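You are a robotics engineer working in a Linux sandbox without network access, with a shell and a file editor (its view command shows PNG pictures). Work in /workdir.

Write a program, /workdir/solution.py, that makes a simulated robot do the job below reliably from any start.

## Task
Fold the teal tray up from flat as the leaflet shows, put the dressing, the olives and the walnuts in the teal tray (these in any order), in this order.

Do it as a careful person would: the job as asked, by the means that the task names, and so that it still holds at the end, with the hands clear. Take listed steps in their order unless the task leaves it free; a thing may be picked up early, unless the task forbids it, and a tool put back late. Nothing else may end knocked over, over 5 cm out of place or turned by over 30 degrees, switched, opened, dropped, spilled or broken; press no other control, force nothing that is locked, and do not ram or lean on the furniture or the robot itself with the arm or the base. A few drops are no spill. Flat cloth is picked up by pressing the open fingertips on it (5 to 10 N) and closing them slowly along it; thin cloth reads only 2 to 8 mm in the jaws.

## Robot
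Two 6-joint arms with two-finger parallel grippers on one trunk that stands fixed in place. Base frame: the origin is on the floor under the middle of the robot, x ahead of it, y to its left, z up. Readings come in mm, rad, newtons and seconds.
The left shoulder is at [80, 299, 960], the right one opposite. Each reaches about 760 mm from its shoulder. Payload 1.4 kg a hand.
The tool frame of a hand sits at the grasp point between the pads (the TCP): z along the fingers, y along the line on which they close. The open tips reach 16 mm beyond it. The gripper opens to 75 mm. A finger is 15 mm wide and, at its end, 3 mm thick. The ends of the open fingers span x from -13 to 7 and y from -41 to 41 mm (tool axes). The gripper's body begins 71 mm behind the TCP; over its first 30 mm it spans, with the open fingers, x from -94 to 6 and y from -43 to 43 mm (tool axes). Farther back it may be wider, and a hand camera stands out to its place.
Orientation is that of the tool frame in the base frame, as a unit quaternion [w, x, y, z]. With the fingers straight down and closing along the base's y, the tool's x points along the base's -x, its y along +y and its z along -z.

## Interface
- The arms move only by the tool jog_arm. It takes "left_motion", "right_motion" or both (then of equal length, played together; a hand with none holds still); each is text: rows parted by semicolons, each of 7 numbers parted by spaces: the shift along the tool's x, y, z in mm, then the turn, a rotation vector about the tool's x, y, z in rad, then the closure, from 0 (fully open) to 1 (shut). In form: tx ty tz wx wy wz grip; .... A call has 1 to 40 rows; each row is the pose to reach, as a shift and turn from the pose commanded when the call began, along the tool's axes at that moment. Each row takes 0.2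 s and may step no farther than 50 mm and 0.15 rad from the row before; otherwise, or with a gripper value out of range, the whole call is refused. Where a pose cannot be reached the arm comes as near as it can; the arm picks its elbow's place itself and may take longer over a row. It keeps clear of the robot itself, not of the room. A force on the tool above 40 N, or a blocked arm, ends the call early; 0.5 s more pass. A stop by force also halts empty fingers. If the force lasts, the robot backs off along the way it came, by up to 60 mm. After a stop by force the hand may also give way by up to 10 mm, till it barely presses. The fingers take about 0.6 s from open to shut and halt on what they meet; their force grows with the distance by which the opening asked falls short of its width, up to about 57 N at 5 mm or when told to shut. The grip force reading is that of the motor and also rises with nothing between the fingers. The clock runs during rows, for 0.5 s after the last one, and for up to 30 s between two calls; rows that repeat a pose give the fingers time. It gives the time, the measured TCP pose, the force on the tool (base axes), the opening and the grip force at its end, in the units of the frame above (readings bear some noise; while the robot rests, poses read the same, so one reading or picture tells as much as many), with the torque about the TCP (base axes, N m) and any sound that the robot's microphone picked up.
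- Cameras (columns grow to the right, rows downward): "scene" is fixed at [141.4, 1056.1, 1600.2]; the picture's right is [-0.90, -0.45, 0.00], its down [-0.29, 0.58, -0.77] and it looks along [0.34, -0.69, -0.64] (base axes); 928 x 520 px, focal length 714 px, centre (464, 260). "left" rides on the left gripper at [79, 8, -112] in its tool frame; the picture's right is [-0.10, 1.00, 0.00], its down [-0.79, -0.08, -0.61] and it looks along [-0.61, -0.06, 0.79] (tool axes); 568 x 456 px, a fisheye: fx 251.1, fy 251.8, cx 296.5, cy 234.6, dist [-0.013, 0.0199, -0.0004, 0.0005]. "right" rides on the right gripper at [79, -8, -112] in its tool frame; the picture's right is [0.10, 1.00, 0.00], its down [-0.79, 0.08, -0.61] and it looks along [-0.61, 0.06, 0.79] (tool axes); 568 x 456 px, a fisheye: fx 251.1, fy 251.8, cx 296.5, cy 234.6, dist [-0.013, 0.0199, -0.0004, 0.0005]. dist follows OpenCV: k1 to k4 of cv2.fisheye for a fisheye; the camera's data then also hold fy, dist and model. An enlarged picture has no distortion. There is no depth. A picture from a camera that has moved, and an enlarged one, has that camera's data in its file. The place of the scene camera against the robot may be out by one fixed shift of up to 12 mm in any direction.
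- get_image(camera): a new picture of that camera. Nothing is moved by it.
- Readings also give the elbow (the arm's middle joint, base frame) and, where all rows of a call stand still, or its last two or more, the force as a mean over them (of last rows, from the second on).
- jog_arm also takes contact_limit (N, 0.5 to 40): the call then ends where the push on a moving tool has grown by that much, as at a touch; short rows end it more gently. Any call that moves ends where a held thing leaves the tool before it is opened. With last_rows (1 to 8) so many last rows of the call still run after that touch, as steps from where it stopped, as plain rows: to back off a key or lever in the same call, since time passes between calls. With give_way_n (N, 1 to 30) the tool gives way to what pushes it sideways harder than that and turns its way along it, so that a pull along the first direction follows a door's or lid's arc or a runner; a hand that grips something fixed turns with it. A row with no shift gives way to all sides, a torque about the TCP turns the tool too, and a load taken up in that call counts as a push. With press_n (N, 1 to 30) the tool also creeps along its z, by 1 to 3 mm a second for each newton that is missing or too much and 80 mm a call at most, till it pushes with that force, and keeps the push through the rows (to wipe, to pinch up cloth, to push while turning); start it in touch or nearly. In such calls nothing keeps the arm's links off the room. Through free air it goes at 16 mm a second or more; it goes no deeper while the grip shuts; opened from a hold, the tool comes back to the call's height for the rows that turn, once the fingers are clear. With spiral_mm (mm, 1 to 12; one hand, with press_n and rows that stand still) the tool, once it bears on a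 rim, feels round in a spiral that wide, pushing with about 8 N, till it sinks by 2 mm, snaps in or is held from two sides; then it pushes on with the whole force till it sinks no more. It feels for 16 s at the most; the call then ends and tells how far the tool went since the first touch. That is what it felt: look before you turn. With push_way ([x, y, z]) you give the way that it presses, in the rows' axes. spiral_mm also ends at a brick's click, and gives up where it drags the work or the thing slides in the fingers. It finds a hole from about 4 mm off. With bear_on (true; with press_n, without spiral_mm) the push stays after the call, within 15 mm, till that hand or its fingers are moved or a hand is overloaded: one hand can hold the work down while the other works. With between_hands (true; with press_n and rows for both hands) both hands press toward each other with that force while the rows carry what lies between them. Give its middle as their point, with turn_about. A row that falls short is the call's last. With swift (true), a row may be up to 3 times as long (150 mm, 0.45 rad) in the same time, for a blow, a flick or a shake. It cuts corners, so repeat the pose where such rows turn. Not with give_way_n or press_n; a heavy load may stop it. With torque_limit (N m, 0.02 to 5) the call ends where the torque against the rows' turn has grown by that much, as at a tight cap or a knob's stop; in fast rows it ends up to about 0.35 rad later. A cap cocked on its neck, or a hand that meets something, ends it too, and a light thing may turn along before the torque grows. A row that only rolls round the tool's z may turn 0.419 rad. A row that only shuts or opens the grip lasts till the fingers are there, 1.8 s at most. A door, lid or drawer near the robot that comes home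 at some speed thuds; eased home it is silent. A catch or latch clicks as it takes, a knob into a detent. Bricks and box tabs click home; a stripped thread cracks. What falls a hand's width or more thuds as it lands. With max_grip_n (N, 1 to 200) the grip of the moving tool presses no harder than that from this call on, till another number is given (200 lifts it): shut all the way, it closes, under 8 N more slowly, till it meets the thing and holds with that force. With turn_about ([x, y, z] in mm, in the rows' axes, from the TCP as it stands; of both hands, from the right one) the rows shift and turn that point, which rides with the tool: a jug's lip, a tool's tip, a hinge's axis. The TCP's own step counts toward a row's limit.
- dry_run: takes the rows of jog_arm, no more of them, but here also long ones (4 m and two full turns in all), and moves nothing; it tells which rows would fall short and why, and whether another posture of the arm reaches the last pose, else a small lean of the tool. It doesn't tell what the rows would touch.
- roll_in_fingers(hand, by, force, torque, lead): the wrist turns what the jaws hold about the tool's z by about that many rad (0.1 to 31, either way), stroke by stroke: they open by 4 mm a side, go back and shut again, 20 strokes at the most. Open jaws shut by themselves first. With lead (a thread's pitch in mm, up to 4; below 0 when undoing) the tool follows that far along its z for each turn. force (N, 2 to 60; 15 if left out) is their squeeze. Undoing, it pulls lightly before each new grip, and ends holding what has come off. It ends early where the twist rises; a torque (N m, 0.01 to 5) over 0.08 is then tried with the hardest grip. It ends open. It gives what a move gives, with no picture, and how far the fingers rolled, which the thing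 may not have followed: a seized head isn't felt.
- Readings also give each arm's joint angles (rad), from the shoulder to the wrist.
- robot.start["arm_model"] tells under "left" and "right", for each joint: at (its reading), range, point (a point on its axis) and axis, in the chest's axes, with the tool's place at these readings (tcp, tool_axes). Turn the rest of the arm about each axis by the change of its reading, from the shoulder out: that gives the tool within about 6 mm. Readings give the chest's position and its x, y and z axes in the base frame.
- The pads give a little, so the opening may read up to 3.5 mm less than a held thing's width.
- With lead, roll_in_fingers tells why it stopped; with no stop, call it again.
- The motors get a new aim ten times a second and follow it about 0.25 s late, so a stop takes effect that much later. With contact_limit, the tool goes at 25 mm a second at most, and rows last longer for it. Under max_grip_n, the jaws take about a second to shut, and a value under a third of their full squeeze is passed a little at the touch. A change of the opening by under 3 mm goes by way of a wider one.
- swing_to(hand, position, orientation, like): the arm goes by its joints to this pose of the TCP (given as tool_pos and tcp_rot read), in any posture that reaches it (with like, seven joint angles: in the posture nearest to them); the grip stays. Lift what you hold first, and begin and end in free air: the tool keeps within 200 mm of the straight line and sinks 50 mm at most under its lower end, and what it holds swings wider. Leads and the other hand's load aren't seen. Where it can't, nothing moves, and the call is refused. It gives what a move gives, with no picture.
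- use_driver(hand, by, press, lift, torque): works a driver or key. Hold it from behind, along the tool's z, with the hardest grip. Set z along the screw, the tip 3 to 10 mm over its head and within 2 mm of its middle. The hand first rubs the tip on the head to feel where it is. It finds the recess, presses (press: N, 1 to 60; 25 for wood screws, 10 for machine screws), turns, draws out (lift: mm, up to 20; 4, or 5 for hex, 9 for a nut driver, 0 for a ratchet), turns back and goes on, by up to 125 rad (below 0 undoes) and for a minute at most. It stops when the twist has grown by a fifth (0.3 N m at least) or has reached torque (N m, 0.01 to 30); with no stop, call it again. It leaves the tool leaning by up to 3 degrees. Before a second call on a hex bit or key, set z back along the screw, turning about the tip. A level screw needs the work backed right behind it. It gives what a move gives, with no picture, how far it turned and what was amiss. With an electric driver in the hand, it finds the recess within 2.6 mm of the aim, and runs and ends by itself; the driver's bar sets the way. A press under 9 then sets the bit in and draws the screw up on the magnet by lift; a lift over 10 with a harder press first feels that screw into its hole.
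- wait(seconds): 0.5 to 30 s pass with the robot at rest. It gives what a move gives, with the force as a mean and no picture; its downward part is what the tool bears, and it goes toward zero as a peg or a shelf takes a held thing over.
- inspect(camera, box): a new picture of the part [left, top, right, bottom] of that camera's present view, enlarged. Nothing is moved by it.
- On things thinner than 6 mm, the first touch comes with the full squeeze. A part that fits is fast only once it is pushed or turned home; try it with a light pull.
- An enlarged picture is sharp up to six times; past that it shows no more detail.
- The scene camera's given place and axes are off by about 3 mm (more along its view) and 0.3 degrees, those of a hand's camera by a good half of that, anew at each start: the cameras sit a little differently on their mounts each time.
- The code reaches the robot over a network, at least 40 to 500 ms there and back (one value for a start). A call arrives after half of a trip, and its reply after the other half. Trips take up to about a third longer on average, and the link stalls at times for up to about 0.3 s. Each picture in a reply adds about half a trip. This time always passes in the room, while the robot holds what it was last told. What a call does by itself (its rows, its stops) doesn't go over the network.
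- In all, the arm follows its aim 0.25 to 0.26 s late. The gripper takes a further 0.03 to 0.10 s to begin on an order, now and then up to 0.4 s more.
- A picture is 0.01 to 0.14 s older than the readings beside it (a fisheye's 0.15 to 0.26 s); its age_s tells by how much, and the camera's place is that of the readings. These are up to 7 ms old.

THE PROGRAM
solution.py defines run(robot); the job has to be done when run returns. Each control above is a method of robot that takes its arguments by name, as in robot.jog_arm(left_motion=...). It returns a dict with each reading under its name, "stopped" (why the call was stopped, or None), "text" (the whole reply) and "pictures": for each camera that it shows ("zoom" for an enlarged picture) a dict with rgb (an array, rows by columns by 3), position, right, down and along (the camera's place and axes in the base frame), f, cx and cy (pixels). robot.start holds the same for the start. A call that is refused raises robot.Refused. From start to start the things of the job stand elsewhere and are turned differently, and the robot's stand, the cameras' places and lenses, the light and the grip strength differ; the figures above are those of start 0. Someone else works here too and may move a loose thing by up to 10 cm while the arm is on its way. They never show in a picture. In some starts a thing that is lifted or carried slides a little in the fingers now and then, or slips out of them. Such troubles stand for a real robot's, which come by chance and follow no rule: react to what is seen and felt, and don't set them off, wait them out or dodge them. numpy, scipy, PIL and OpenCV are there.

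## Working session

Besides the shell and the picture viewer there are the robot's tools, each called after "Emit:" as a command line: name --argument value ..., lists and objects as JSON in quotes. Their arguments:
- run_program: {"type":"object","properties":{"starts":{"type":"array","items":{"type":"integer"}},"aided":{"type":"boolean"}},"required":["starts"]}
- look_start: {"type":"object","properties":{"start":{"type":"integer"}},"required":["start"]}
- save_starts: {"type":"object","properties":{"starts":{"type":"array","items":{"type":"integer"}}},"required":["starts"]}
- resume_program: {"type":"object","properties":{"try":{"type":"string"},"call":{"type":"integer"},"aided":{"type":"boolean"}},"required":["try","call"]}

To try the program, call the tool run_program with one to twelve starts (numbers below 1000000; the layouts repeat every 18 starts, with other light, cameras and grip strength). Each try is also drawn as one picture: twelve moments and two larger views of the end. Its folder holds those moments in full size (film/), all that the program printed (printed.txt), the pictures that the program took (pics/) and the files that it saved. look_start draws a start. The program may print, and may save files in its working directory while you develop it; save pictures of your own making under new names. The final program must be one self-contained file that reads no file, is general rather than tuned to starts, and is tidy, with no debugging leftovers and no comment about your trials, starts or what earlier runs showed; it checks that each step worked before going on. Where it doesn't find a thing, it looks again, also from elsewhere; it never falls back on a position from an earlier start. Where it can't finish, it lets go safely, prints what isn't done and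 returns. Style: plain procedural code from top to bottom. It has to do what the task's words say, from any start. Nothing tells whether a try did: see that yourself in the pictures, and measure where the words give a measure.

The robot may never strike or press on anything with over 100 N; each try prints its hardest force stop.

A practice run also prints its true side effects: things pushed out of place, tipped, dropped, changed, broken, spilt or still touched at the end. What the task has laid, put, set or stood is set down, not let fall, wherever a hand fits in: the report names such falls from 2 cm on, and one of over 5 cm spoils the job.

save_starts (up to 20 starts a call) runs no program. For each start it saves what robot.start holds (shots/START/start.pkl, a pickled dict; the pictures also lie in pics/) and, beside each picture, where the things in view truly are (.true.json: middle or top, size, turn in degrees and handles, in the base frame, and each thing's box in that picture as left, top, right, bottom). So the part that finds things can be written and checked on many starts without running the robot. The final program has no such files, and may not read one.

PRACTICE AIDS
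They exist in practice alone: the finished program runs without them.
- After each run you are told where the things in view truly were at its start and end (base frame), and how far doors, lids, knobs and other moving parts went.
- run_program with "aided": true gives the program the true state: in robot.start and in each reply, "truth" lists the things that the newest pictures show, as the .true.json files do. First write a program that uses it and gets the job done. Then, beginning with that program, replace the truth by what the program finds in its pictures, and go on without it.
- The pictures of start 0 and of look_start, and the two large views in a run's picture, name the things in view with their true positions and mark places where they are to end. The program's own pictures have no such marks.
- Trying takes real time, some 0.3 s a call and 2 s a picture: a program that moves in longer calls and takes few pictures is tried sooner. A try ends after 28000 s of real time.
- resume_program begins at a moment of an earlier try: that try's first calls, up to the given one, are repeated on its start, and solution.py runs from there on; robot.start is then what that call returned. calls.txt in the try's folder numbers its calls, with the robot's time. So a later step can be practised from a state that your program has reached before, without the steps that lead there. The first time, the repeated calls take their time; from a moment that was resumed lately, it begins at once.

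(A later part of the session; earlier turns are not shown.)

```bash
cd /workdir/dev; cat vis.py; cat st.py; cat w.py; cat e16.py; cat e17.py
```

```text
TH=1.5
def panels(a):
    """a: dict of angles in degrees; gives [(name, T, polygon, free-edge flags)] in the tray frame; polygons are flat (u,v)"""
    def hinge(p,ax,d): 
        R=rv(A(ax,float)*np.radians(d)); p=A([p[0],p[1],TH/2]); return pose(p-R@p,R)
    out=[('base',np.eye(4),[(105.3,46),(-105.3,46),(-105.3,-46),(105.3,-46)],[0,0,0,0])]
    for s in(1,-1):
        Tw=hinge((0,46*s),(s,0,0),a.get(('wall',s),0))
        out.append((('wall',s),Tw,[(103,46*s),(103,88*s),(-103,88*s),(-103,46*s)],[0,1,0,0]))
        for e in(1,-1):
            Te=Tw@hinge((103*e,0),(0,-e,0),a.get(('ear',e,s),0))
            out.append((('ear',e,s),Te,[(u*e,v*s) for u,v in[(103,48.3),(141,48.3),(145,52.3),(145,70.5),(120,85.5),(103,86.5)]],[1,1,1,1,1,0]))
        To=hinge((105.3*s,0),(0,-s,0),a.get(('outer',s),0))
        Tt=To@hinge((147.4*s,0),(0,-s,0),a.get(('top',s),0))
        Ti=Tt@hinge((152.1*s,0),(0,-s,0),a.get(('inner',s),0))
        out.append((('outer',s),To,[(105.3*s,47),(147.4*s,47),(147.4*s,-47),(105.3*s,-47)],[1,0,1,0]))
        out.append((('top',s),Tt,[(147.4*s,44),(152.1*s,44),(152.1*s,-44),(147.4*s,-44)],[1,0,1,0]))
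        out.append((('inner',s),Ti,[(u*s,v) for u,v in[(152.1,44),(192.8,41),(192.8,11),(192.8,-11),(192.8,-41),(152.1,-44)]],[1,1,0,1,1,0]))
    return out
def xf(T,P): return A(P,float)@T[:3,:3].T+T[:3,3]
def campose(c): return pose(c['position'],Rot.from_matrix(np.stack([c['right'],c['down'],c['along']],1)).as_matrix())
def tealmask(c):
    f=cv2.GaussianBlur(c['rgb'].astype(np.float32),(0,0),1.0)
    return (f[...,1]>1.28*f[...,0]+5)&(f[...,2]>0.95*f[...,0]+3)
def outline_samples(a,spacing=4):
    """points on the flat blank, their outward directions and their panel numbers"""
    P=[];N=[];K=[]
    for k,(name,T,poly,free) in enumerate(panels(a)):
        poly=A(poly,float); mid=poly.mean(0)
        for i in range(len(poly)):
            p,q=poly[i],poly[(i+1)%len(poly)]; L=np.linalg.norm(q-p)
            if L<6: continue
            n=A([q[1]-p[1],p[0]-q[0]])/L; n*=np.sign(n@(p-mid))
            for f in np.linspace(2/L,1-2/L,max(2,int(L/spacing))):
                P.append([*(p+(q-p)*f),TH/2]);N.append([*(q-p)/L,*n]);K.append(k)
    return A(P),A(N),A(K)
SAMP=outline_samples({})
def drawmask(c,B,a,k=1):
    m=np.zeros(c['rgb'].shape[:2],np.uint8)
    for name,T,poly,free in panels(a):
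        poly=A(poly,float); pts=np.concatenate([np.linspace(poly[i],poly[(i+1)%len(poly)],8,endpoint=False) for i in range(len(poly))])
        for z in(0,TH):
            q=project(c,xf(B@T,np.c_[pts,np.full(len(pts),z)]))
            cv2.fillPoly(m,[np.clip(q*16,-3e4,3e4).astype(np.int32)],1,shift=4)
    return m
def sample(img,q):
    return cv2.remap(img,q[...,0].astype(np.float32),q[...,1].astype(np.float32),cv2.INTER_LINEAR,borderMode=cv2.BORDER_CONSTANT,borderValue=0)
def edgepoints(c,B,a,reach):
    """silhouette points of the model, and the pixel where each is seen"""
    P,N,K=SAMP; Ts=A([B@p[1] for p in panels(a)])[K]
    X=lambda p:np.einsum('nij,nj->ni',Ts[:,:3,:3],p)+Ts[:,:3,3]
    z=np.zeros((len(P),1))
    q=project(c,X(P)); t=project(c,X(P+np.c_[N[:,:2],z]))-q; o=project(c,X(P+np.c_[N[:,2:],z]))-q; w=project(c,X(P+[0,0,1.]))-q
    n=np.c_[t[:,1],-t[:,0]]/(np.linalg.norm(t,axis=1)[:,None]+1e-9); n*=np.sign((n*o).sum(1))[:,None]
    side=np.sign((n*w).sum(1))*TH/2; P=P+np.c_[z,z,side]; q=q+w*side[:,None]
    m=drawmask(c,B,a).astype(np.float32)
    scale=c['f']/np.linalg.norm(X(P)-c['position'],axis=1)
    ok=np.ones(len(P),bool)
    for d in(2.5,4,6): ok&=sample(m,(q+n*np.maximum(d,d*scale*0.8)[:,None])[None])[0]<0.01
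    ok&=sample(m,(q-n*4)[None])[0]>0.5
    ok&=((X(P)-c['position'])@c['along']>10)
    P,K,q,n=P[ok],K[ok],q[ok],n[ok]
    if not len(P): return P,K,q,n
    if 'teal' not in c: c['teal']=tealmask(c).astype(np.float32); c['f32']=cv2.GaussianBlur(c['rgb'].astype(np.float32),(0,0),0.6)
    g=max(3,int(round(2.5*np.median(scale[ok]))))
    s=np.arange(-reach-g-2,reach+g+2.1); Q=q[:,None]+s[None,:,None]*n[:,None]
    teal=sample(c['teal'],Q)>0.5; col=sample(c['f32'],Q); red=col[...,0]
    i=np.arange(g+2,len(s)-g-2)
    rin=red[:,i-g]; rout=red[:,i+g]
    good=teal[:,i-g]&teal[:,i-g-1]&~teal[:,i+g]&~teal[:,i+g+1]&(rout>1.45*rin+6)&(col[:,i+g,1]>0.8*col[:,i-g,1])
    grad=(red[:,i+1]-red[:,i-1])/(rout-rin+1e-3)
    score=np.where(good,np.minimum(grad,1.0)*(rout-rin)/(rout+1)*(1-0.5*np.abs(s[i])/reach),0)
    j=score.argmax(1); r=np.arange(len(P)); ok=score[r,j]>0.08; j=i[j]
    ii=j[:,None]+np.arange(-2,3); gr=np.maximum(red[r[:,None],ii+1]-red[r[:,None],ii-1],0)**2+1e-6
    off=(gr*s[ii]).sum(1)/gr.sum(1)
    return P[ok],K[ok],(q+n*off[:,None])[ok],n[ok]
def fit(c,B,a={},free=(),prior=(30,30,10,0.08,0.08,0.2),reaches=(40,30,20,12,8,5,4,3),about=None):
    """fit the tray's pose B (and the angles named in free) to one picture"""
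    a=dict(a); B0=B.copy(); a0=dict(a); x=np.zeros(6+len(free)); sig=np.r_[prior,[25]*len(free)]
    o=B0[:3,3] if about is None else about
    def state(x):
        R=rv(x[3:6]); return pose(o+x[:3]-R@o,R)@B0,{**a0,**{k:a0.get(k,0)+v for k,v in zip(free,x[6:])}}
    for reach in reaches:
        P,K,q,n=edgepoints(c,*state(x),reach)
        if len(P)<8: return B0,a0,dict(n=0,rms=9,sd=sig)
        def res(x):
            Bx,ax=state(x); Ts=A([Bx@p[1] for p in panels(ax)])[K]
            return ((project(c,np.einsum('nij,nj->ni',Ts[:,:3,:3],P)+Ts[:,:3,3])-q)*n).sum(1)
        r=res(x); Jm=np.stack([(res(x+np.eye(len(x))[i]*sig[i]*1e-3)-r)/1e-3 for i in range(len(x))],1)
        dx=np.zeros(len(x))
        for sc in (reach,reach/2,reach/4,reach/5,reach/5):
            e=r+Jm@dx; s0=max(0.7,sc); w=1/(1+(e/s0)**2)**2/s0**2/4
            H=Jm.T@(Jm*w[:,None])+np.eye(len(x))
            dx=np.linalg.solve(H,-Jm.T@(w*r)-x/sig)
        x=x+dx*sig
    e=res(x); inl=np.abs(e)<1.5
    return *state(x),dict(n=int(inl.sum()),of=len(e),rms=round(float(np.sqrt(np.mean(e[inl]**2))),2),sd=np.sqrt(np.diag(inv(H)))*sig,q=q,inl=inl)
def overlay(c,B,a,info=None,name=None,K=2):
    im=cv2.resize((255*(c['rgb']/255.)**0.7).astype(np.uint8),None,fx=K,fy=K,interpolation=cv2.INTER_CUBIC)
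    for nm,T,poly,free in panels(a):
        poly=A(poly,float); pts=np.concatenate([np.linspace(poly[i],poly[(i+1)%len(poly)],8,endpoint=False) for i in range(len(poly))])
        q=project(c,xf(B@T,np.c_[pts,np.full(len(pts),TH/2)]))
        cv2.polylines(im,[np.clip(((q+0.5)*K-0.5)*16,-1e5,1e5).astype(np.int32)],True,(255,0,0),1,cv2.LINE_AA,shift=4)
    if info and 'q' in info:
        for p,k in zip(info['q'],info['inl']): cv2.circle(im,tuple(((p+0.5)*K).astype(int)),2,(255,255,0) if k else (255,0,255),-1)
    if name: cv2.imwrite(name,im[...,::-1])
    return im
S.B={};S.a={};S.known={}
def sync(*hs):
    for h in hs or('left','right'): S.cmd[h]=meas(h)
def look(h,free=(),tag=None,quiet=False,**kw):
    c=pic(h); B,a,info=fit(c,S.B[h],S.a,free,**kw); S.B[h]=B; S.a=a
    if not quiet or info["n"]<30 or info["rms"]>0.4: print("look",h,info['n'],info.get('of'),info['rms'],'tip in tray',xf(inv(B)@meas(h),[-2,0,16]),{k:round(a[k]) for k in free})
    if tag: overlay(c,B,a,info,'ov_%s.png'%tag)
    return B
def tshow(h,tag='',off=(-2,0,16)):
    I=inv(S.B[h]); print(tag,h[0],'tip',xf(I@meas(h),off),'cmd',xf(I@S.cmd[h],off),'F',I[:3,:3]@S.r[h+'_wrist_force'],'gap',S.r[h+'_finger_gap'],angles() if S.truth else '')
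def tang():
    """true angles keyed as in the model, for the frame S.B"""
    B=S.B['left']; out=S.known
    t=thing('teal tray')
    if t: B=pose([*t['centre'][:2],740],Rz(min((t['yaw'],t['yaw']+180),key=lambda y:-np.cos(np.radians(y))*B[0,0]-np.sin(np.radians(y))*B[1,0])))
    for x in S.truth:
        if 'now' in x:
            p=xf(inv(B),x['pivot']); n=x['name']; u,v=int(np.sign(p[0])),int(np.sign(p[1]))
            k=('ear',u,v) if 'ear' in n else ('outer',u) if 'outer' in n else ('top',u) if 'top' in n else ('inner',u) if 'inner' in n else ('wall',v)
            out[k]=x['now']
    return out
def angles():
    a=tang(); t=thing('teal tray'); g=lambda *k:'%.0f'%a[k] if k in a else '?'
    return '%s %s t%s| W %s %s | +e %s %s o%s t%s i%s | -e %s %s o%s t%s i%s'%(*(([int(v) for v in t['centre']],int(t['yaw']),t['tilt']) if t else '???'),g('wall',1),g('wall',-1),*[x for e in(1,-1) for x in(g('ear',e,1),g('ear',e,-1),g('outer',e),g('top',e),g('inner',e))])
TIP=A([-2,0,16.])
def glide(h,path,grip=None,speed=45,hold=2,**kw):
    """smooth free move through the poses of path"""
    path=[S.cmd[h]]+(path if isinstance(path,list) else [path])
    L=np.r_[0,np.cumsum([max(np.linalg.norm(b[:3,3]-a[:3,3]),330*np.linalg.norm(lg(a[:3,:3].T@b[:3,:3])),1e-3) for a,b in zip(path,path[1:])])]
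    n=int(np.ceil(L[-1]*1.5/speed))+1; rows=[]
    for f in np.arange(1,n+1)/n:
        s=L[-1]*f*f*(3-2*f); i=min(np.searchsorted(L,s,'right')-1,len(path)-2)
        rows.append((interp(path[i],path[i+1],(s-L[i])/(L[i+1]-L[i])),S.grip[h] if grip is None else grip))
    return go(**{h:rows},step=49,turn=0.148,hold=hold,**kw)
def at(h,u,v,z,R,off=TIP): return S.B[h]@tip([u,v,z],R,off)
def push(h,u,v,z,R,F,off=TIP): return loaded(h,at(h,u,v,z,R,off),S.B[h][:3,:3]@A(F,float),off)
def arrive(h,u,v,z,R,free=(),tol=2,off=TIP,**kw):
    for k in range(4):
        glide(h,at(h,u,v,z,R,off),**kw); sync(h); look(h,free,quiet=True)
        e=xf(inv(S.B[h])@meas(h),off)-[u,v,z]
        if np.linalg.norm(e)<tol: break
    return e
def yaw(B): return np.degrees(np.arctan2(B[1,0],B[0,0]))
def drag(goal):
    h='left'
    for k in range(3):
        B=S.B[h]; p=xf(B,[150,0,0]); r=np.hypot(p[0]-60,p[1]-300)
        R=lean(-90,np.clip((r-380)/4.5,0,35))
        glide(h,at(h,150,0,70,R),grip=0.08); sync(h); look(h,quiet=True)
        arrive(h,150,0,12,R,tol=3); B=S.B[h]
        d=goal[:2]-B[:2,3]; a=90-yaw(B); print('drag',d,a)
        if np.linalg.norm(d)<12 and abs(a)<4: break
        go(left=[at(h,150,0,1.5,R),push(h,150,0,1.5,R,[0,0,-10])],step=5,hold=1); tshow(h)
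        n=int(max(np.linalg.norm(d)/14,abs(a)/3.5))+2; rows=[]
        for f in np.arange(1,n+1)/n:
            f=f*f*(3-2*f); S.B[h]=pose(B[:3,3]+np.r_[d*f,0],Rz(a*f)@B[:3,:3]); rows.append(push(h,150,0,1.5,R,[0,0,-10]))
        go(left=rows,hold=1); tshow(h)
        go(left=[at(h,150,0,1.5,R),at(h,150,0,30,R)],step=10)
    glide(h,at(h,150,0,90,R),grip=1)
def hold(u,v,R,F=28):
    h='right'
    arrive(h,u,v,50,R,tol=30,grip=1); arrive(h,u,v,10,R,tol=4)
    go(right=[at(h,u,v,1.5,R)]+[push(h,u,v,1.5,R,[0,0,-F*f]) for f in(0.2,0.45,0.7,1)],step=40,hold=1); tshow(h,'hold')
def wallarc(s,u,R,angles,H,r=42,low=0):
    rows=[]
    for a in angles:
        c,n=np.cos(np.radians(a)),np.sin(np.radians(a)); Fc=min(a/5,2.5+a/60)
        rows.append(push('left',u,s*(46+r*c+2.3),r*n-low,R,[0,s*(-H*c-Fc*n),-H*n+Fc*c]))
    return rows
SIDE={'left':-1,'right':1}
OFF=A([4,0,16.5])
W=[('wall',1),('wall',-1)]
def both(f,**kw): return go(left=f('left',-1),right=f('right',1),**kw)
def cs(a): return np.cos(np.radians(a)),np.sin(np.radians(a))
def squeeze():
    R={'left':lean(180,22),'right':lean(0,22)}
    for h,s in SIDE.items():
        glide(h,[at(h,-s*30,s*110,150,R[h],OFF)],grip=1); arrive(h,0,s*100,30,R[h],off=OFF,tol=30)
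    for h,s in SIDE.items(): print(arrive(h,0,s*95,5,R[h],free=W,off=OFF))
    H=20
    for k in range(3):
        p=[xf(push(h,0,s*90,0,R[h],[0,-s*H,0],OFF),OFF) for h,s in SIDE.items()]
        q=[xf(at(h,0,s*90,0,R[h],OFF),OFF) for h,s in SIDE.items()]
        n=S.B['left'][:3,1]; H*=((q[1]-q[0])@n-16)/((q[1]-q[0]-p[1]+p[0])@n)
    print('H',H,(q[1]-q[0])@n)
    def arc(h,s,angs,F,low=0):
        rows=[]
        for a in angs:
            v=48+42*cs(a)[0]
            rows.append(push(h,0,s*v,42*cs(a)[1]-low,Rx(-s*(90-v)/4)@R[h],[0,-s*min(F,H*(v-8)/82),0],OFF))
        return rows
    both(lambda h,s:[at(h,0,s*94,0,R[h],OFF),push(h,0,s*94,0,R[h],[0,0,-4],OFF)],step=4)
    both(lambda h,s:[push(h,0,s*90,0,R[h],[0,-s*H*f,-max(4,12*f)],OFF) for f in(0.25,0.5,0.75,0.95,0.95)]+[push(h,0,s*90,0,R[h],[0,-s*H*.95,-5],OFF)]+arc(h,s,(1,5,9,13,13,18,23,28,33,33),H),step=49)
    for h in SIDE: tshow(h,'first',OFF)
    both(lambda h,s:arc(h,s,[29],H*.65)+arc(h,s,[24],H*.35)+arc(h,s,[16],0)+[at(h,0,s*97,8,R[h],OFF)],step=49,hold=2); tshow('left','free',OFF)
    S.a.update(tang()); sync()
    for h in SIDE: look(h,W)
    for h,s in SIDE.items(): print(arrive(h,0,s*94,3,R[h],free=W,off=OFF))
    low=42*cs(min(S.a[k] for k in W))[1]-2
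    both(lambda h,s:[push(h,0,s*90,2,R[h],[0,-s*13*f,0],OFF) for f in(0.3,0.6,1)],step=49)
    for angs in((18,24,30),(38,46,54),(62,70,78),(86,94,100)):
        both(lambda h,s:arc(h,s,angs,13,low),step=49,hold=1)
        for h in SIDE: tshow(h,angs[-1],OFF)
    pic('left')
    both(lambda h,s:arc(h,s,[80],5,low)+arc(h,s,[60],2,low)+[at(h,0,s*95,24,R[h],OFF)],step=20,hold=1); tshow('left','free',OFF)
    S.a.update(tang()); sync(); look('left',W)
    both(lambda h,s:[at(h,-s*10,s*95,70,R[h],OFF),at(h,-s*70,s*80,130,R[h],OFF)])
    glide('right',tip([330,-200,930],DOWN))
def crease(s,end=17,le=12):
    h='left'; R0=lean(180,le); k=('wall',s)
    def P(g,phi,z=1.5,N=0,w=11):
        R=Rx(s*phi)@R0; y=-s*np.sign(R0[1,1]); off=A([4,y*(g/2+2.2),16.5])
        return push(h,0,s*w,z,R,[0,0,-N],off),1-g/75
    glide(h,P(75,6,70)[0],grip=0); sync(h); look(h,W)
    w=46+42*cs(S.a[k])[0]-62
    glide(h,P(75,6,12,w=w)[0]); sync(h); look(h,W)
    go(left=[P(75,6,5,w=w),P(75,6,w=w),P(75,6,N=8,w=w),P(75,6,N=16,w=w)],step=8); tshow(h,'down')
    for g,phi,N in[(66,11,16),(60,17,16),(52,26,16),(42,32,16),(30,32,18),(22,32,22),(end,32,26)]:
        go(left=P(g,phi,N=N,w=w),turn=0.06,hold=2); tshow(h,'g%d'%g)
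    pic(h)
    go(left=[P(35,32,N=12,w=w),P(62,20,N=8,w=w),P(62,20,10,w=w),P(62,20,60,w=w)],turn=0.1); tshow(h,'free')
    S.a.update(tang()); sync(h); look(h,W,tag='c%d'%s)
def run(robot):
    init(robot)
    B=trayframe(); S.B={'left':B,'right':B}
    squeeze()
    crease(-1); crease(1,le=22)
def trial(le,N,frac):
    R={'left':lean(180,le),'right':lean(0 if yaw(S.B['left'])<125 else 180,le)}
    for h,s in SIDE.items(): arrive(h,0,s*95,6,R[h],off=OFF,tol=2.5)
    H=20
    for k in range(3):
        p=[xf(push(h,0,s*90,0,R[h],[0,-s*H,0],OFF),OFF) for h,s in SIDE.items()]
        q=[xf(at(h,0,s*90,0,R[h],OFF),OFF) for h,s in SIDE.items()]
        n=S.B['left'][:3,1]; H*=((q[1]-q[0])@n-16)/((q[1]-q[0]-p[1]+p[0])@n)
    H*=frac
    both(lambda h,s:[at(h,0,s*93,0,R[h],OFF),push(h,0,s*93,0,R[h],[0,0,-3],OFF)],step=4)
    both(lambda h,s:[push(h,0,s*90,0,R[h],[0,-s*H*f,-max(3,N*f)],OFF) for f in(0.25,0.5,0.75,1,1)],step=49)
    sep=lambda:(xf(meas('right'),OFF)-xf(meas('left'),OFF))@n
    t=''
    for h in SIDE:
        B,a,info=fit(pic(h),S.B[h],S.a); t+=' %s F%.0f,%.0f'%(xf(inv(B)@meas(h),OFF)[1:],A(S.r[h+'_wrist_force'])@n,S.r[h+'_wrist_force'][2])
    s1=sep()
    both(lambda h,s:[push(h,0,s*90,z,R[h],[0,-s*H,-N*f],OFF) for z,f in((0,0.5),(1,0),(4,0),(7,0),(7,0))],step=49)
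    print('lean',le,'N',N,'H %.0f'%H,t,'sep %.0f %.0f'%(s1,sep()),angles()[:36])
    both(lambda h,s:[push(h,0,s*90,z,R[h],[0,-s*H*f,0],OFF) for z,f in((5,0.6),(4,0.3),(4,0))]+[at(h,0,s*100,12,R[h],OFF)],step=49,hold=1)
    sync()
    if sep()<150 or 1:
        for h in SIDE: look(h,quiet=True)
def run(robot):
    init(robot)
    B=trayframe(); S.B={'left':B,'right':B}
    R={'left':lean(180,22),'right':lean(0 if yaw(B)<125 else 180,22)}
    for h,s in SIDE.items():
        glide(h,[at(h,-s*30,s*110,150,R[h],OFF)],grip=1); arrive(h,0,s*100,30,R[h],off=OFF,tol=30)
    for le,N in[(22,10),(22,4),(10,10),(22,16),(10,4),(22,10),(10,16),(22,4)]: trial(le,N,0.92)
```

View /workdir/start0/pics/000_scene.png

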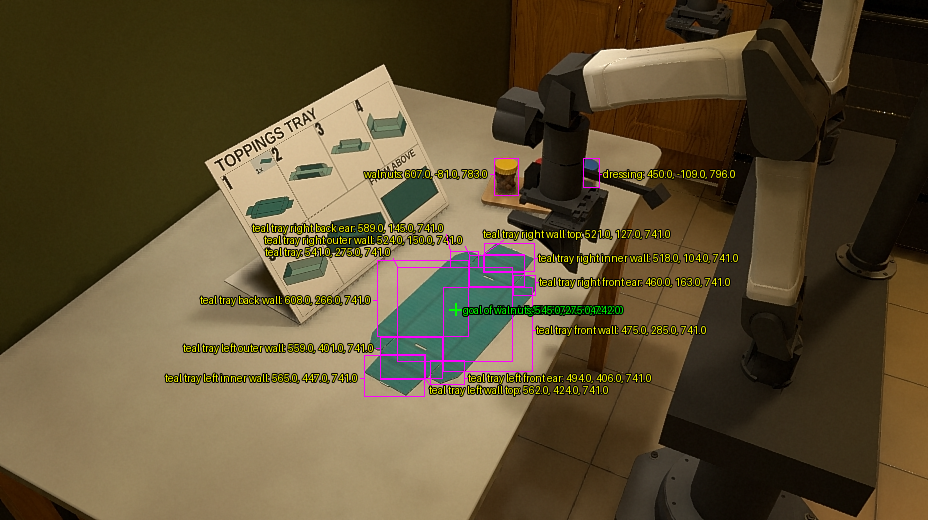

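```bash
cd /workdir/dev; for i in 3 4 5 6 7 8 9; do echo "--- e$i"; cat e$i.py | cut -c1-190; done
```

```text
--- e3
def run(robot):
    init(robot)
    B=trayframe(); S.B={'left':B,'right':B}
    go(left=tip([300,380,900],DOWN))
    R=lean(-45,30)
    go(right=[(tip([330,-150,900],lean(30,25)),1),B@tip([-70,0,40],R)],hold=2); sync(); B=look('right',tag='r')
    go(right=B@tip([-70,0,8],R),hold=1); sync(); B=look('right',tag='r2')
    go(right=B@tip([-70,0,-7],R),step=4,hold=1); tshow('right')
    h='left'
    # front wall is at v=+88 (toward the robot); back wall at v=-88
    for name,p,d,R,off in [('back',(60,-88),(0,1),Rz(0)@DOWN,(-2,0,16)),
                           ('front',(60,88),(0,-1),lean(-90,15),(-2,0,16)),
                           ('end',(193,-25),(-1,0),lean(180,12,-90),(-2,0,16))]:
        if name=='back': R=lean(180,10)@Rz(0)
        p=A(p,float);d=A(d,float)
        P=lambda s,z:S.B[h]@tip([*(p+d*s),z],R,off)
        go(left=[(P(-14,70),1),P(-14,12)],hold=1); sync(h); look(h,tag=name)
        go(left=P(-12,4),hold=1); sync(h); tshow(h)
        go(left=P(-10,-1),step=2,hold=1); tshow(h); look(h)
        go(left=P(7,-1),step=3,hold=1); tshow(h); look(h,tag=name+'1')
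        for s,z in[(7,3),(7,7),(8,12),(11,20)]:
            go(left=P(s,z),step=3); tshow(h)
        pic(h)
        go(left=[P(-5,25),P(-10,80)]); tshow(h)
--- e4
def run(robot):
    init(robot)
    B=trayframe(); S.B={'left':B,'right':B}
    go(left=tip([300,380,900],DOWN))
    R=lean(-45,30)
    go(right=[(tip([330,-150,900],lean(30,25)),1),B@tip([-70,0,40],R)],hold=2); sync(); B=look('right')
    go(right=B@tip([-70,0,8],R),hold=1); sync(); B=look('right')
    go(right=B@tip([-70,0,-9],R),step=4,hold=1); tshow('right')
    h='left'
    for name,p,d,R,over in [('back',(60,-88),(0,1),Rx(0)@lean(180,10),20),
                           ('front',(60,88),(0,-1),Rx(8)@lean(180,10),20),
                           ('end',(193,-25),(-1,0),lean(180,0,-90),20)]:
        off=(-2,0,16)
        p=A(p,float);d=A(d,float)
        P=lambda s,z:S.B[h]@tip([*(p+d*s),z],R,off)
        go(left=[(P(-10,70),1),P(-10,10)],hold=1); sync(h); look(h,tag=name)
        go(left=P(-6,4),hold=1); sync(h); tshow(h)
        go(left=P(-6,-1),step=2,hold=1); tshow(h); look(h)
        go(left=[P(over,0),P(over,4)],step=3,hold=1); tshow(h)
        go(left=[P(over,20),P(over+5,28)],step=8); tshow(h)
        pic(h); tshow(h)
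        go(left=[P(-10,25),P(-10,80)]); tshow(h)
--- e5
def run(robot):
    init(robot)
    B=trayframe(); S.B={'left':B,'right':B}
    h='left'; R0=lean(180,0)
    def P(vc,z,gap,roll,u=30):
        R=Rx(-roll)@R0
        return (S.B[h]@tip([u,vc,z],R),1-gap/75)
    def inner(vi,z,gap,roll): return P(vi-gap/2*np.cos(np.radians(roll)),z+gap/2*np.sin(np.radians(roll)),gap,roll)
    go(left=[P(-54,70,75,-3),P(-54,14,75,-3)],hold=1); sync(h); look(h,tag='a')
    go(left=P(-54,7,75,-3),hold=1); sync(h); tshow(h)
    go(left=P(-54,-9,75,-3),step=3,hold=1); tshow(h); look(h,tag='b')
    for k in range(1,6):
        go(left=P(-54,-9,75-k*3.5,-3+k*0.6),hold=1); tshow(h); look(h)
    for r,g in[(3,54),(7,52),(14,50),(22,48)]:
        go(left=inner(-27,-9,g,r),turn=0.05); tshow(h,r)
    pic(h)
    go(left=inner(-27,-9,60,22),hold=1); tshow(h,'rel')
    go(left=P(-56,80,70,0))
    pic(h); tshow(h)
--- e6
def hold(h,u,v,R,depth=9):
    go(**{h:[(S.B[h]@tip([u,v,60],R),1),S.B[h]@tip([u,v,16],R)]},hold=1); sync(h); B=look(h)
    go(**{h:B@tip([u,v,7],R)},hold=1); sync(h)
    go(**{h:B@tip([u,v,2-depth],R)},step=4,hold=1); tshow(h)
def run(robot):
    init(robot)
    B=trayframe(); S.B={'left':B,'right':B}
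    go(left=tip([400,400,900],DOWN),right=(tip([330,-150,900],lean(30,25)),1))
    hold('right',30,25,lean(-50,40),11)
    h='left'; R=lean(180,0)
    P=lambda v,z,u=35:S.B[h]@tip([u,v,z],R)
    go(left=[(P(-98,120,120),1),P(-98,70),P(-98,10)],hold=1); sync(h); look(h,tag='a')
    go(left=P(-94,4),hold=1); sync(h); tshow(h)
    go(left=P(-94,-1),step=2,hold=1); tshow(h); look(h)
    go(left=[P(-64,-1),P(-64,3)],step=3,hold=1); tshow(h); look(h)
    go(left=[P(-64,12)],step=5); tshow(h)
    go(left=[P(-64,20)],step=5); tshow(h)
    go(left=[P(-64,27)],step=5); tshow(h)
    pic(h); tshow(h)
    go(left=[P(-100,27)],step=10,hold=1); tshow(h)
    go(left=[P(-100,80)]); tshow(h)
--- e7
def hold(h,u,v,R,depth=9):
    go(**{h:[(S.B[h]@tip([u,v,70],R),1),S.B[h]@tip([u,v,35],R)]},hold=1); sync(h); B=look(h)
    go(**{h:B@tip([u,v,10],R)},hold=1); sync(h); B=look(h)
    go(**{h:B@tip([u,v,5],R)},hold=1); sync(h)
    go(**{h:B@tip([u,v,2-depth],R)},step=4,hold=1); tshow(h)
def run(robot):
    init(robot)
    B=trayframe(); S.B={'left':B,'right':B}
    go(left=tip([400,400,900],DOWN),right=(tip([330,-150,900],lean(30,25)),1))
    hold('right',20,-5,lean(-50,40),14)
    h='left'; R=lean(180,0)
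    P=lambda v,z,u=35:S.B[h]@tip([u,v,z],R)
    go(left=[(P(-98,120,120),1),P(-98,70),P(-98,14)],hold=1); sync(h); look(h,tag='a')
    ok=False
    for over,n in[(15,2),(25,2),(35,2),(25,1),(25,4)]:
        go(left=P(-95,4),hold=1); sync(h); look(h)
        go(left=P(-92,-1.5),step=3,hold=1); tshow(h,'down')
        rows=[P(-88+over*.5,-1.5),P(-88+over,-1.)]+[P(-88+over+8*(k/n)**2,-1+21*k/n) for k in range(1,n+1)]
        go(left=rows,step=50); tshow(h,'lift %d %d'%(over,n))
        if tang()[('wall',-1)]>10: ok=True; break
        go(left=[P(-100,22),P(-98,10)]); tshow(h,'back')
    if not ok: return
    pic(h)
    for v in(-55,-45,-35,-27,-20):
        go(left=P(v,22),step=8); tshow(h,'push %d'%v)
        go(left=P(-85,22),step=20); tshow(h,'   free')
    pic(h); zoom(S.B[h][:3,3],150)
--- e8
def run(robot):
    init(robot)
    for h,p,R in[('left',[450,400],DOWN),('right',[450,-350],lean(20,35)),('left',[380,430],lean(-60,35,180))]:
        go(**{h:[(tip([*p,840],R),1),tip([*p,765],R)]},hold=1)
        z=765
        while S.r[h+'_wrist_force'][2]<5:
            z-=3; go(**{h:tip([*p,z],R)})
        T=meas(h); show(h,'touch')
        for F in[(0,0,-10),(0,0,-20),(8,0,-20),(-8,0,-20),(0,8,-20),(0,-8,-20),(0,0,-10),(0,0,-3)]:
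            go(**{h:loaded(h,T,F)},hold=1); print(F,'moved',xf(meas(h),[-2,0,16])-xf(T,[-2,0,16]),'F',S.r[h+'_wrist_force'])
        go(**{h:up(T,30)},hold=1); show(h)
        go(**{h:up(T,100)})
    savelog()
--- e9
def run(robot):
    init(robot)
    B=trayframe(); S.B={'left':B,'right':B}
    go(left=tip([400,400,900],DOWN),right=(tip([330,-150,900],lean(30,25)),1))
    hold('right',-10,-10,lean(-35,42))
    h='left'; R=lean(180,0)
    P=lambda v,z,u=55:S.B[h]@tip([u,v,z],R)
    go(left=[(P(-98,120,120),1),P(-98,70),P(-98,14)],hold=1); sync(h); look(h,tag='a')
    ok=False
    for over,n in[(25,1),(35,1),(30,1),(35,2),(25,1)]:
        go(left=P(-95,4),hold=1); sync(h); look(h)
        go(left=P(-92,-1.5),step=3,hold=1)
        rows=[P(-88+over*.5,-1.5),P(-88+over,-1.)]+[P(-88+over+8*(k/n)**2,-1+21*k/n) for k in range(1,n+1)]
        go(left=rows,step=50); tshow(h,'lift %d %d'%(over,n))
        if tang()[('wall',-1)]>20: ok=True; break
        go(left=[P(-100,22),P(-98,10)]); tshow(h,'back')
    if not ok: return
    go(left=[P(-100,22),P(-100,22,90)]); tshow(h,'free')
    go(right=up(S.cmd['right'],40)); hold('right',-80,0,lean(-35,42))
    P=lambda v,z,u=85:S.B[h]@tip([u,v,z],R)
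    go(left=P(-95,5))
    for v,z in((-62,8),(-50,20),(-40,28),(-28,30),(-18,28),(-12,18),(-12,5)):
        go(left=[P(-70,min(z,20)),P(min(v,-42),max(z,30) if v>-42 else z),P(v,z)],step=8); tshow(h,'push %d'%v)
        if v>-20: pic(h)
        go(left=[P(min(v,-42),max(z,30) if v>-42 else z),P(-85,min(z,20))],step=20); tshow(h,'   free')
    took(robot.wait(seconds=20)); tshow(h,'wait')
    pic(h); zoom(S.B[h][:3,3],150)
```

```bash
cd /workdir/dev; for i in 10 11 12 13; do echo "--- e$i"; cat e$i.py | cut -c1-190; done; ls ../runs
```

```text
--- e10
def run(robot):
    init(robot)
    B=trayframe(); S.B={'left':B,'right':B}; S.a={('wall',-1):16}
    go(left=up(S.cmd['left'],60)); go(left=tr(0,70,0)@S.cmd['left'],right=up(S.cmd['right'],60),hold=1); sync()
    hold('right',-85,-10,lean(-25,42),25)
    h='left'; R=lean(90,20,180)
    P=lambda v,z,u=45:S.B[h]@tip([u,v,z],R,(4,0,16))
    go(left=[P(-100,50),P(-100,14)],hold=1); look(h,[('wall',-1)],tag='a')
    go(left=P(-95,3)); k=('wall',-1)
    for p in[(-70,2),(-62,6),(-58,11),(-52,16),(-46,20),(-40,24)]:
        go(left=P(*p),step=6); tshow(h,'lift')
    pic(h)
    if tang()[k]<45: return
    def arc(a,r=32,extra=12):
        a=np.radians(a); return P(-46-r*np.cos(a)+(extra-3)*np.sin(a),r*np.sin(a)-extra*0.2*max(0,-np.cos(a)))
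    for a in(90,105,120,140,160):
        go(left=[arc(x) for x in range(70,a+1,5)],step=8); tshow(h,'push %d'%a)
        if a>100: pic(h)
        go(left=[arc(x) for x in range(a,59,-10)]+[P(-85,12)],step=20); tshow(h,'   free')
        go(left=[P(-60,12),P(-48,20)],step=8)
    go(left=P(-90,15))
    took(robot.wait(seconds=20)); tshow(h,'wait')
    pic(h); zoom(S.B[h][:3,3],150)
--- e11
def run(robot):
    init(robot)
    B=trayframe(); S.B={'left':B,'right':B}
    h='left'; R=lean(180,0); k=('wall',-1)
    P=lambda v,z,u=0:S.B[h]@tip([u,v,z],R)
    go(left=(P(-130,140),1),right=(B@tip([0,60,160],lean(-90,40,90)),1))
    hold('right',0,15,lean(-90,40,90),28)
    go(left=[P(-98,70),P(-98,14)],hold=1); sync(h); look(h,tag='a')
    ok=False
    for over,n in[(25,2),(25,1),(35,2),(35,1),(35,2)]:
        go(left=P(-95,4),hold=1); sync(h); look(h)
        go(left=P(-92,-1.5),step=3,hold=1)
        rows=[P(-88+over*.5,-1.5),P(-88+over,-1.)]+[P(-88+over+8*(i/n)**2,-1+21*i/n) for i in range(1,n+1)]
        go(left=rows,step=50); tshow(h,'lift %d %d'%(over,n))
        if tang()[k]>20: ok=True; break
        go(left=[P(-100,22),P(-98,10)]); tshow(h,'back')
    if not ok: return
    pic(h)
    def arc(a,r=32,extra=12):
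        a=np.radians(a); return P(-46-r*np.cos(a)+(extra-3)*np.sin(a),r*np.sin(a)-extra*0.2*max(0,-np.cos(a)))
    go(left=P(-45,24),step=5); tshow(h,'on')
    for a in(90,105,120,140,160):
        go(left=[arc(x,26 if x<100 else 32) for x in range(80,a+1,5)],step=8); tshow(h,'push %d'%a)
        if a>100: pic(h)
        go(left=[arc(x) for x in range(a,79,-10)]+[P(-60,20),P(-90,12)],step=20); tshow(h,'   free')
        go(left=[P(-58,12),P(-48,22)],step=8)
    go(left=P(-90,15))
    took(robot.wait(seconds=20)); tshow(h,'wait')
    pic(h); zoom(S.B[h][:3,3],150)
--- e12
def run(robot):
    init(robot)
    B=trayframe(); S.B={'left':B,'right':B}
    h='left'; R=lean(180,0); k=('wall',-1); S.a={k:7}
    P=lambda v,z,u=0:S.B[h]@tip([u,v,z],R)
    go(left=P(-98,12),hold=1); sync(h); look(h,[k])
    go(left=P(-95,4),hold=1); look(h,[k])
    go(left=[P(-92,0),P(-60,0)],step=6); tshow(h); look(h,[k])
    z=0
    while tang()[k]<48 and z<45:
        z+=6; go(left=P(-60+z/2.5,z)); tshow(h,'lift'); S.a[k]=tang()[k]; look(h,[k])
    if tang()[k]<45: return
    def arc(a,r=30,extra=12):
        a=np.radians(a); return P(-46-r*np.cos(a)+(extra-3)*np.sin(a),r*np.sin(a)-extra*0.2*max(0,-np.cos(a)))
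    go(left=P(-40,z-3),step=5); tshow(h,'on')
    for a in(90,105,120,140,160):
        go(left=[arc(x,26 if x<100 else 32) for x in range(80,a+1,5)],step=8); tshow(h,'push %d'%a)
        if a>100: pic(h)
        go(left=[arc(x) for x in range(a,79,-10)]+[P(-60,20),P(-90,12)],step=20); tshow(h,'   free')
        go(left=[P(-58,12),P(-48,22)],step=8)
    go(left=P(-90,15))
    took(robot.wait(seconds=20)); tshow(h,'wait')
    pic(h); zoom(S.B[h][:3,3],150)
--- e13
EDGE={541:355,381:155,413:245,507:300,437:250,330:150,499:300,329:150,460:300,440:300,375:170,461:300,459:255,405:220,371:200,482:305,500:285,442:250}
def run(robot):
    init(robot)
    B=trayframe(); S.B={'left':B,'right':B}
    xc=max(330,EDGE[int(round(B[0,3]))]+90)
    drag(A([xc,210]))
    h='left'; glide(h,at(h,180,-60,130,lean(-45,0)))
    S.B['right']=trayframe()
    glide('right',[up(S.cmd['right'],20),at('right',-40,0,150,lean(0,42))],grip=1)
    hold(-25,0,lean(0,42))
    R=lean(0,0)
    for s in(-1,1):
        k=('wall',s)
        glide(h,[at(h,70,s*100,110,R)]); arrive(h,30,s*98,30,R,tol=30)
        for H in(10,14,10,18):
            arrive(h,30,s*95,5,R)
            go(left=[at(h,30,s*94,0,R),push(h,30,s*94,0,R,[0,0,-5])],step=4); tshow(h,'down')
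            go(left=[push(h,30,s*90,0,R,[0,-s*H*f,-4]) for f in(0.4,0.8,1,1)]+wallarc(s,30,R,(4,12,22,32,40),H),step=49); tshow(h,'lift %d'%H)
            go(left=[at(h,30,s*97,24,R)],step=20); tshow(h,'free'); S.a[k]=tang()[k]
            if S.a[k]>5: break
        glide(h,[at(h,70,s*100,110,R)])
002_start12
003_start12
004_start2
005_start2
006_start2
007_start2
008_start2
009_start2
010_start2
011_start2
012_start2
013_start2
014_start2
015_start2
016_start2
017_start2
018_start2
019_start2
020_start17
021_start17
022_start17
022_start2
023_start17
024_start2
025_start2
026_start2
027_start10
027_start17
027_start2
028_start2
```

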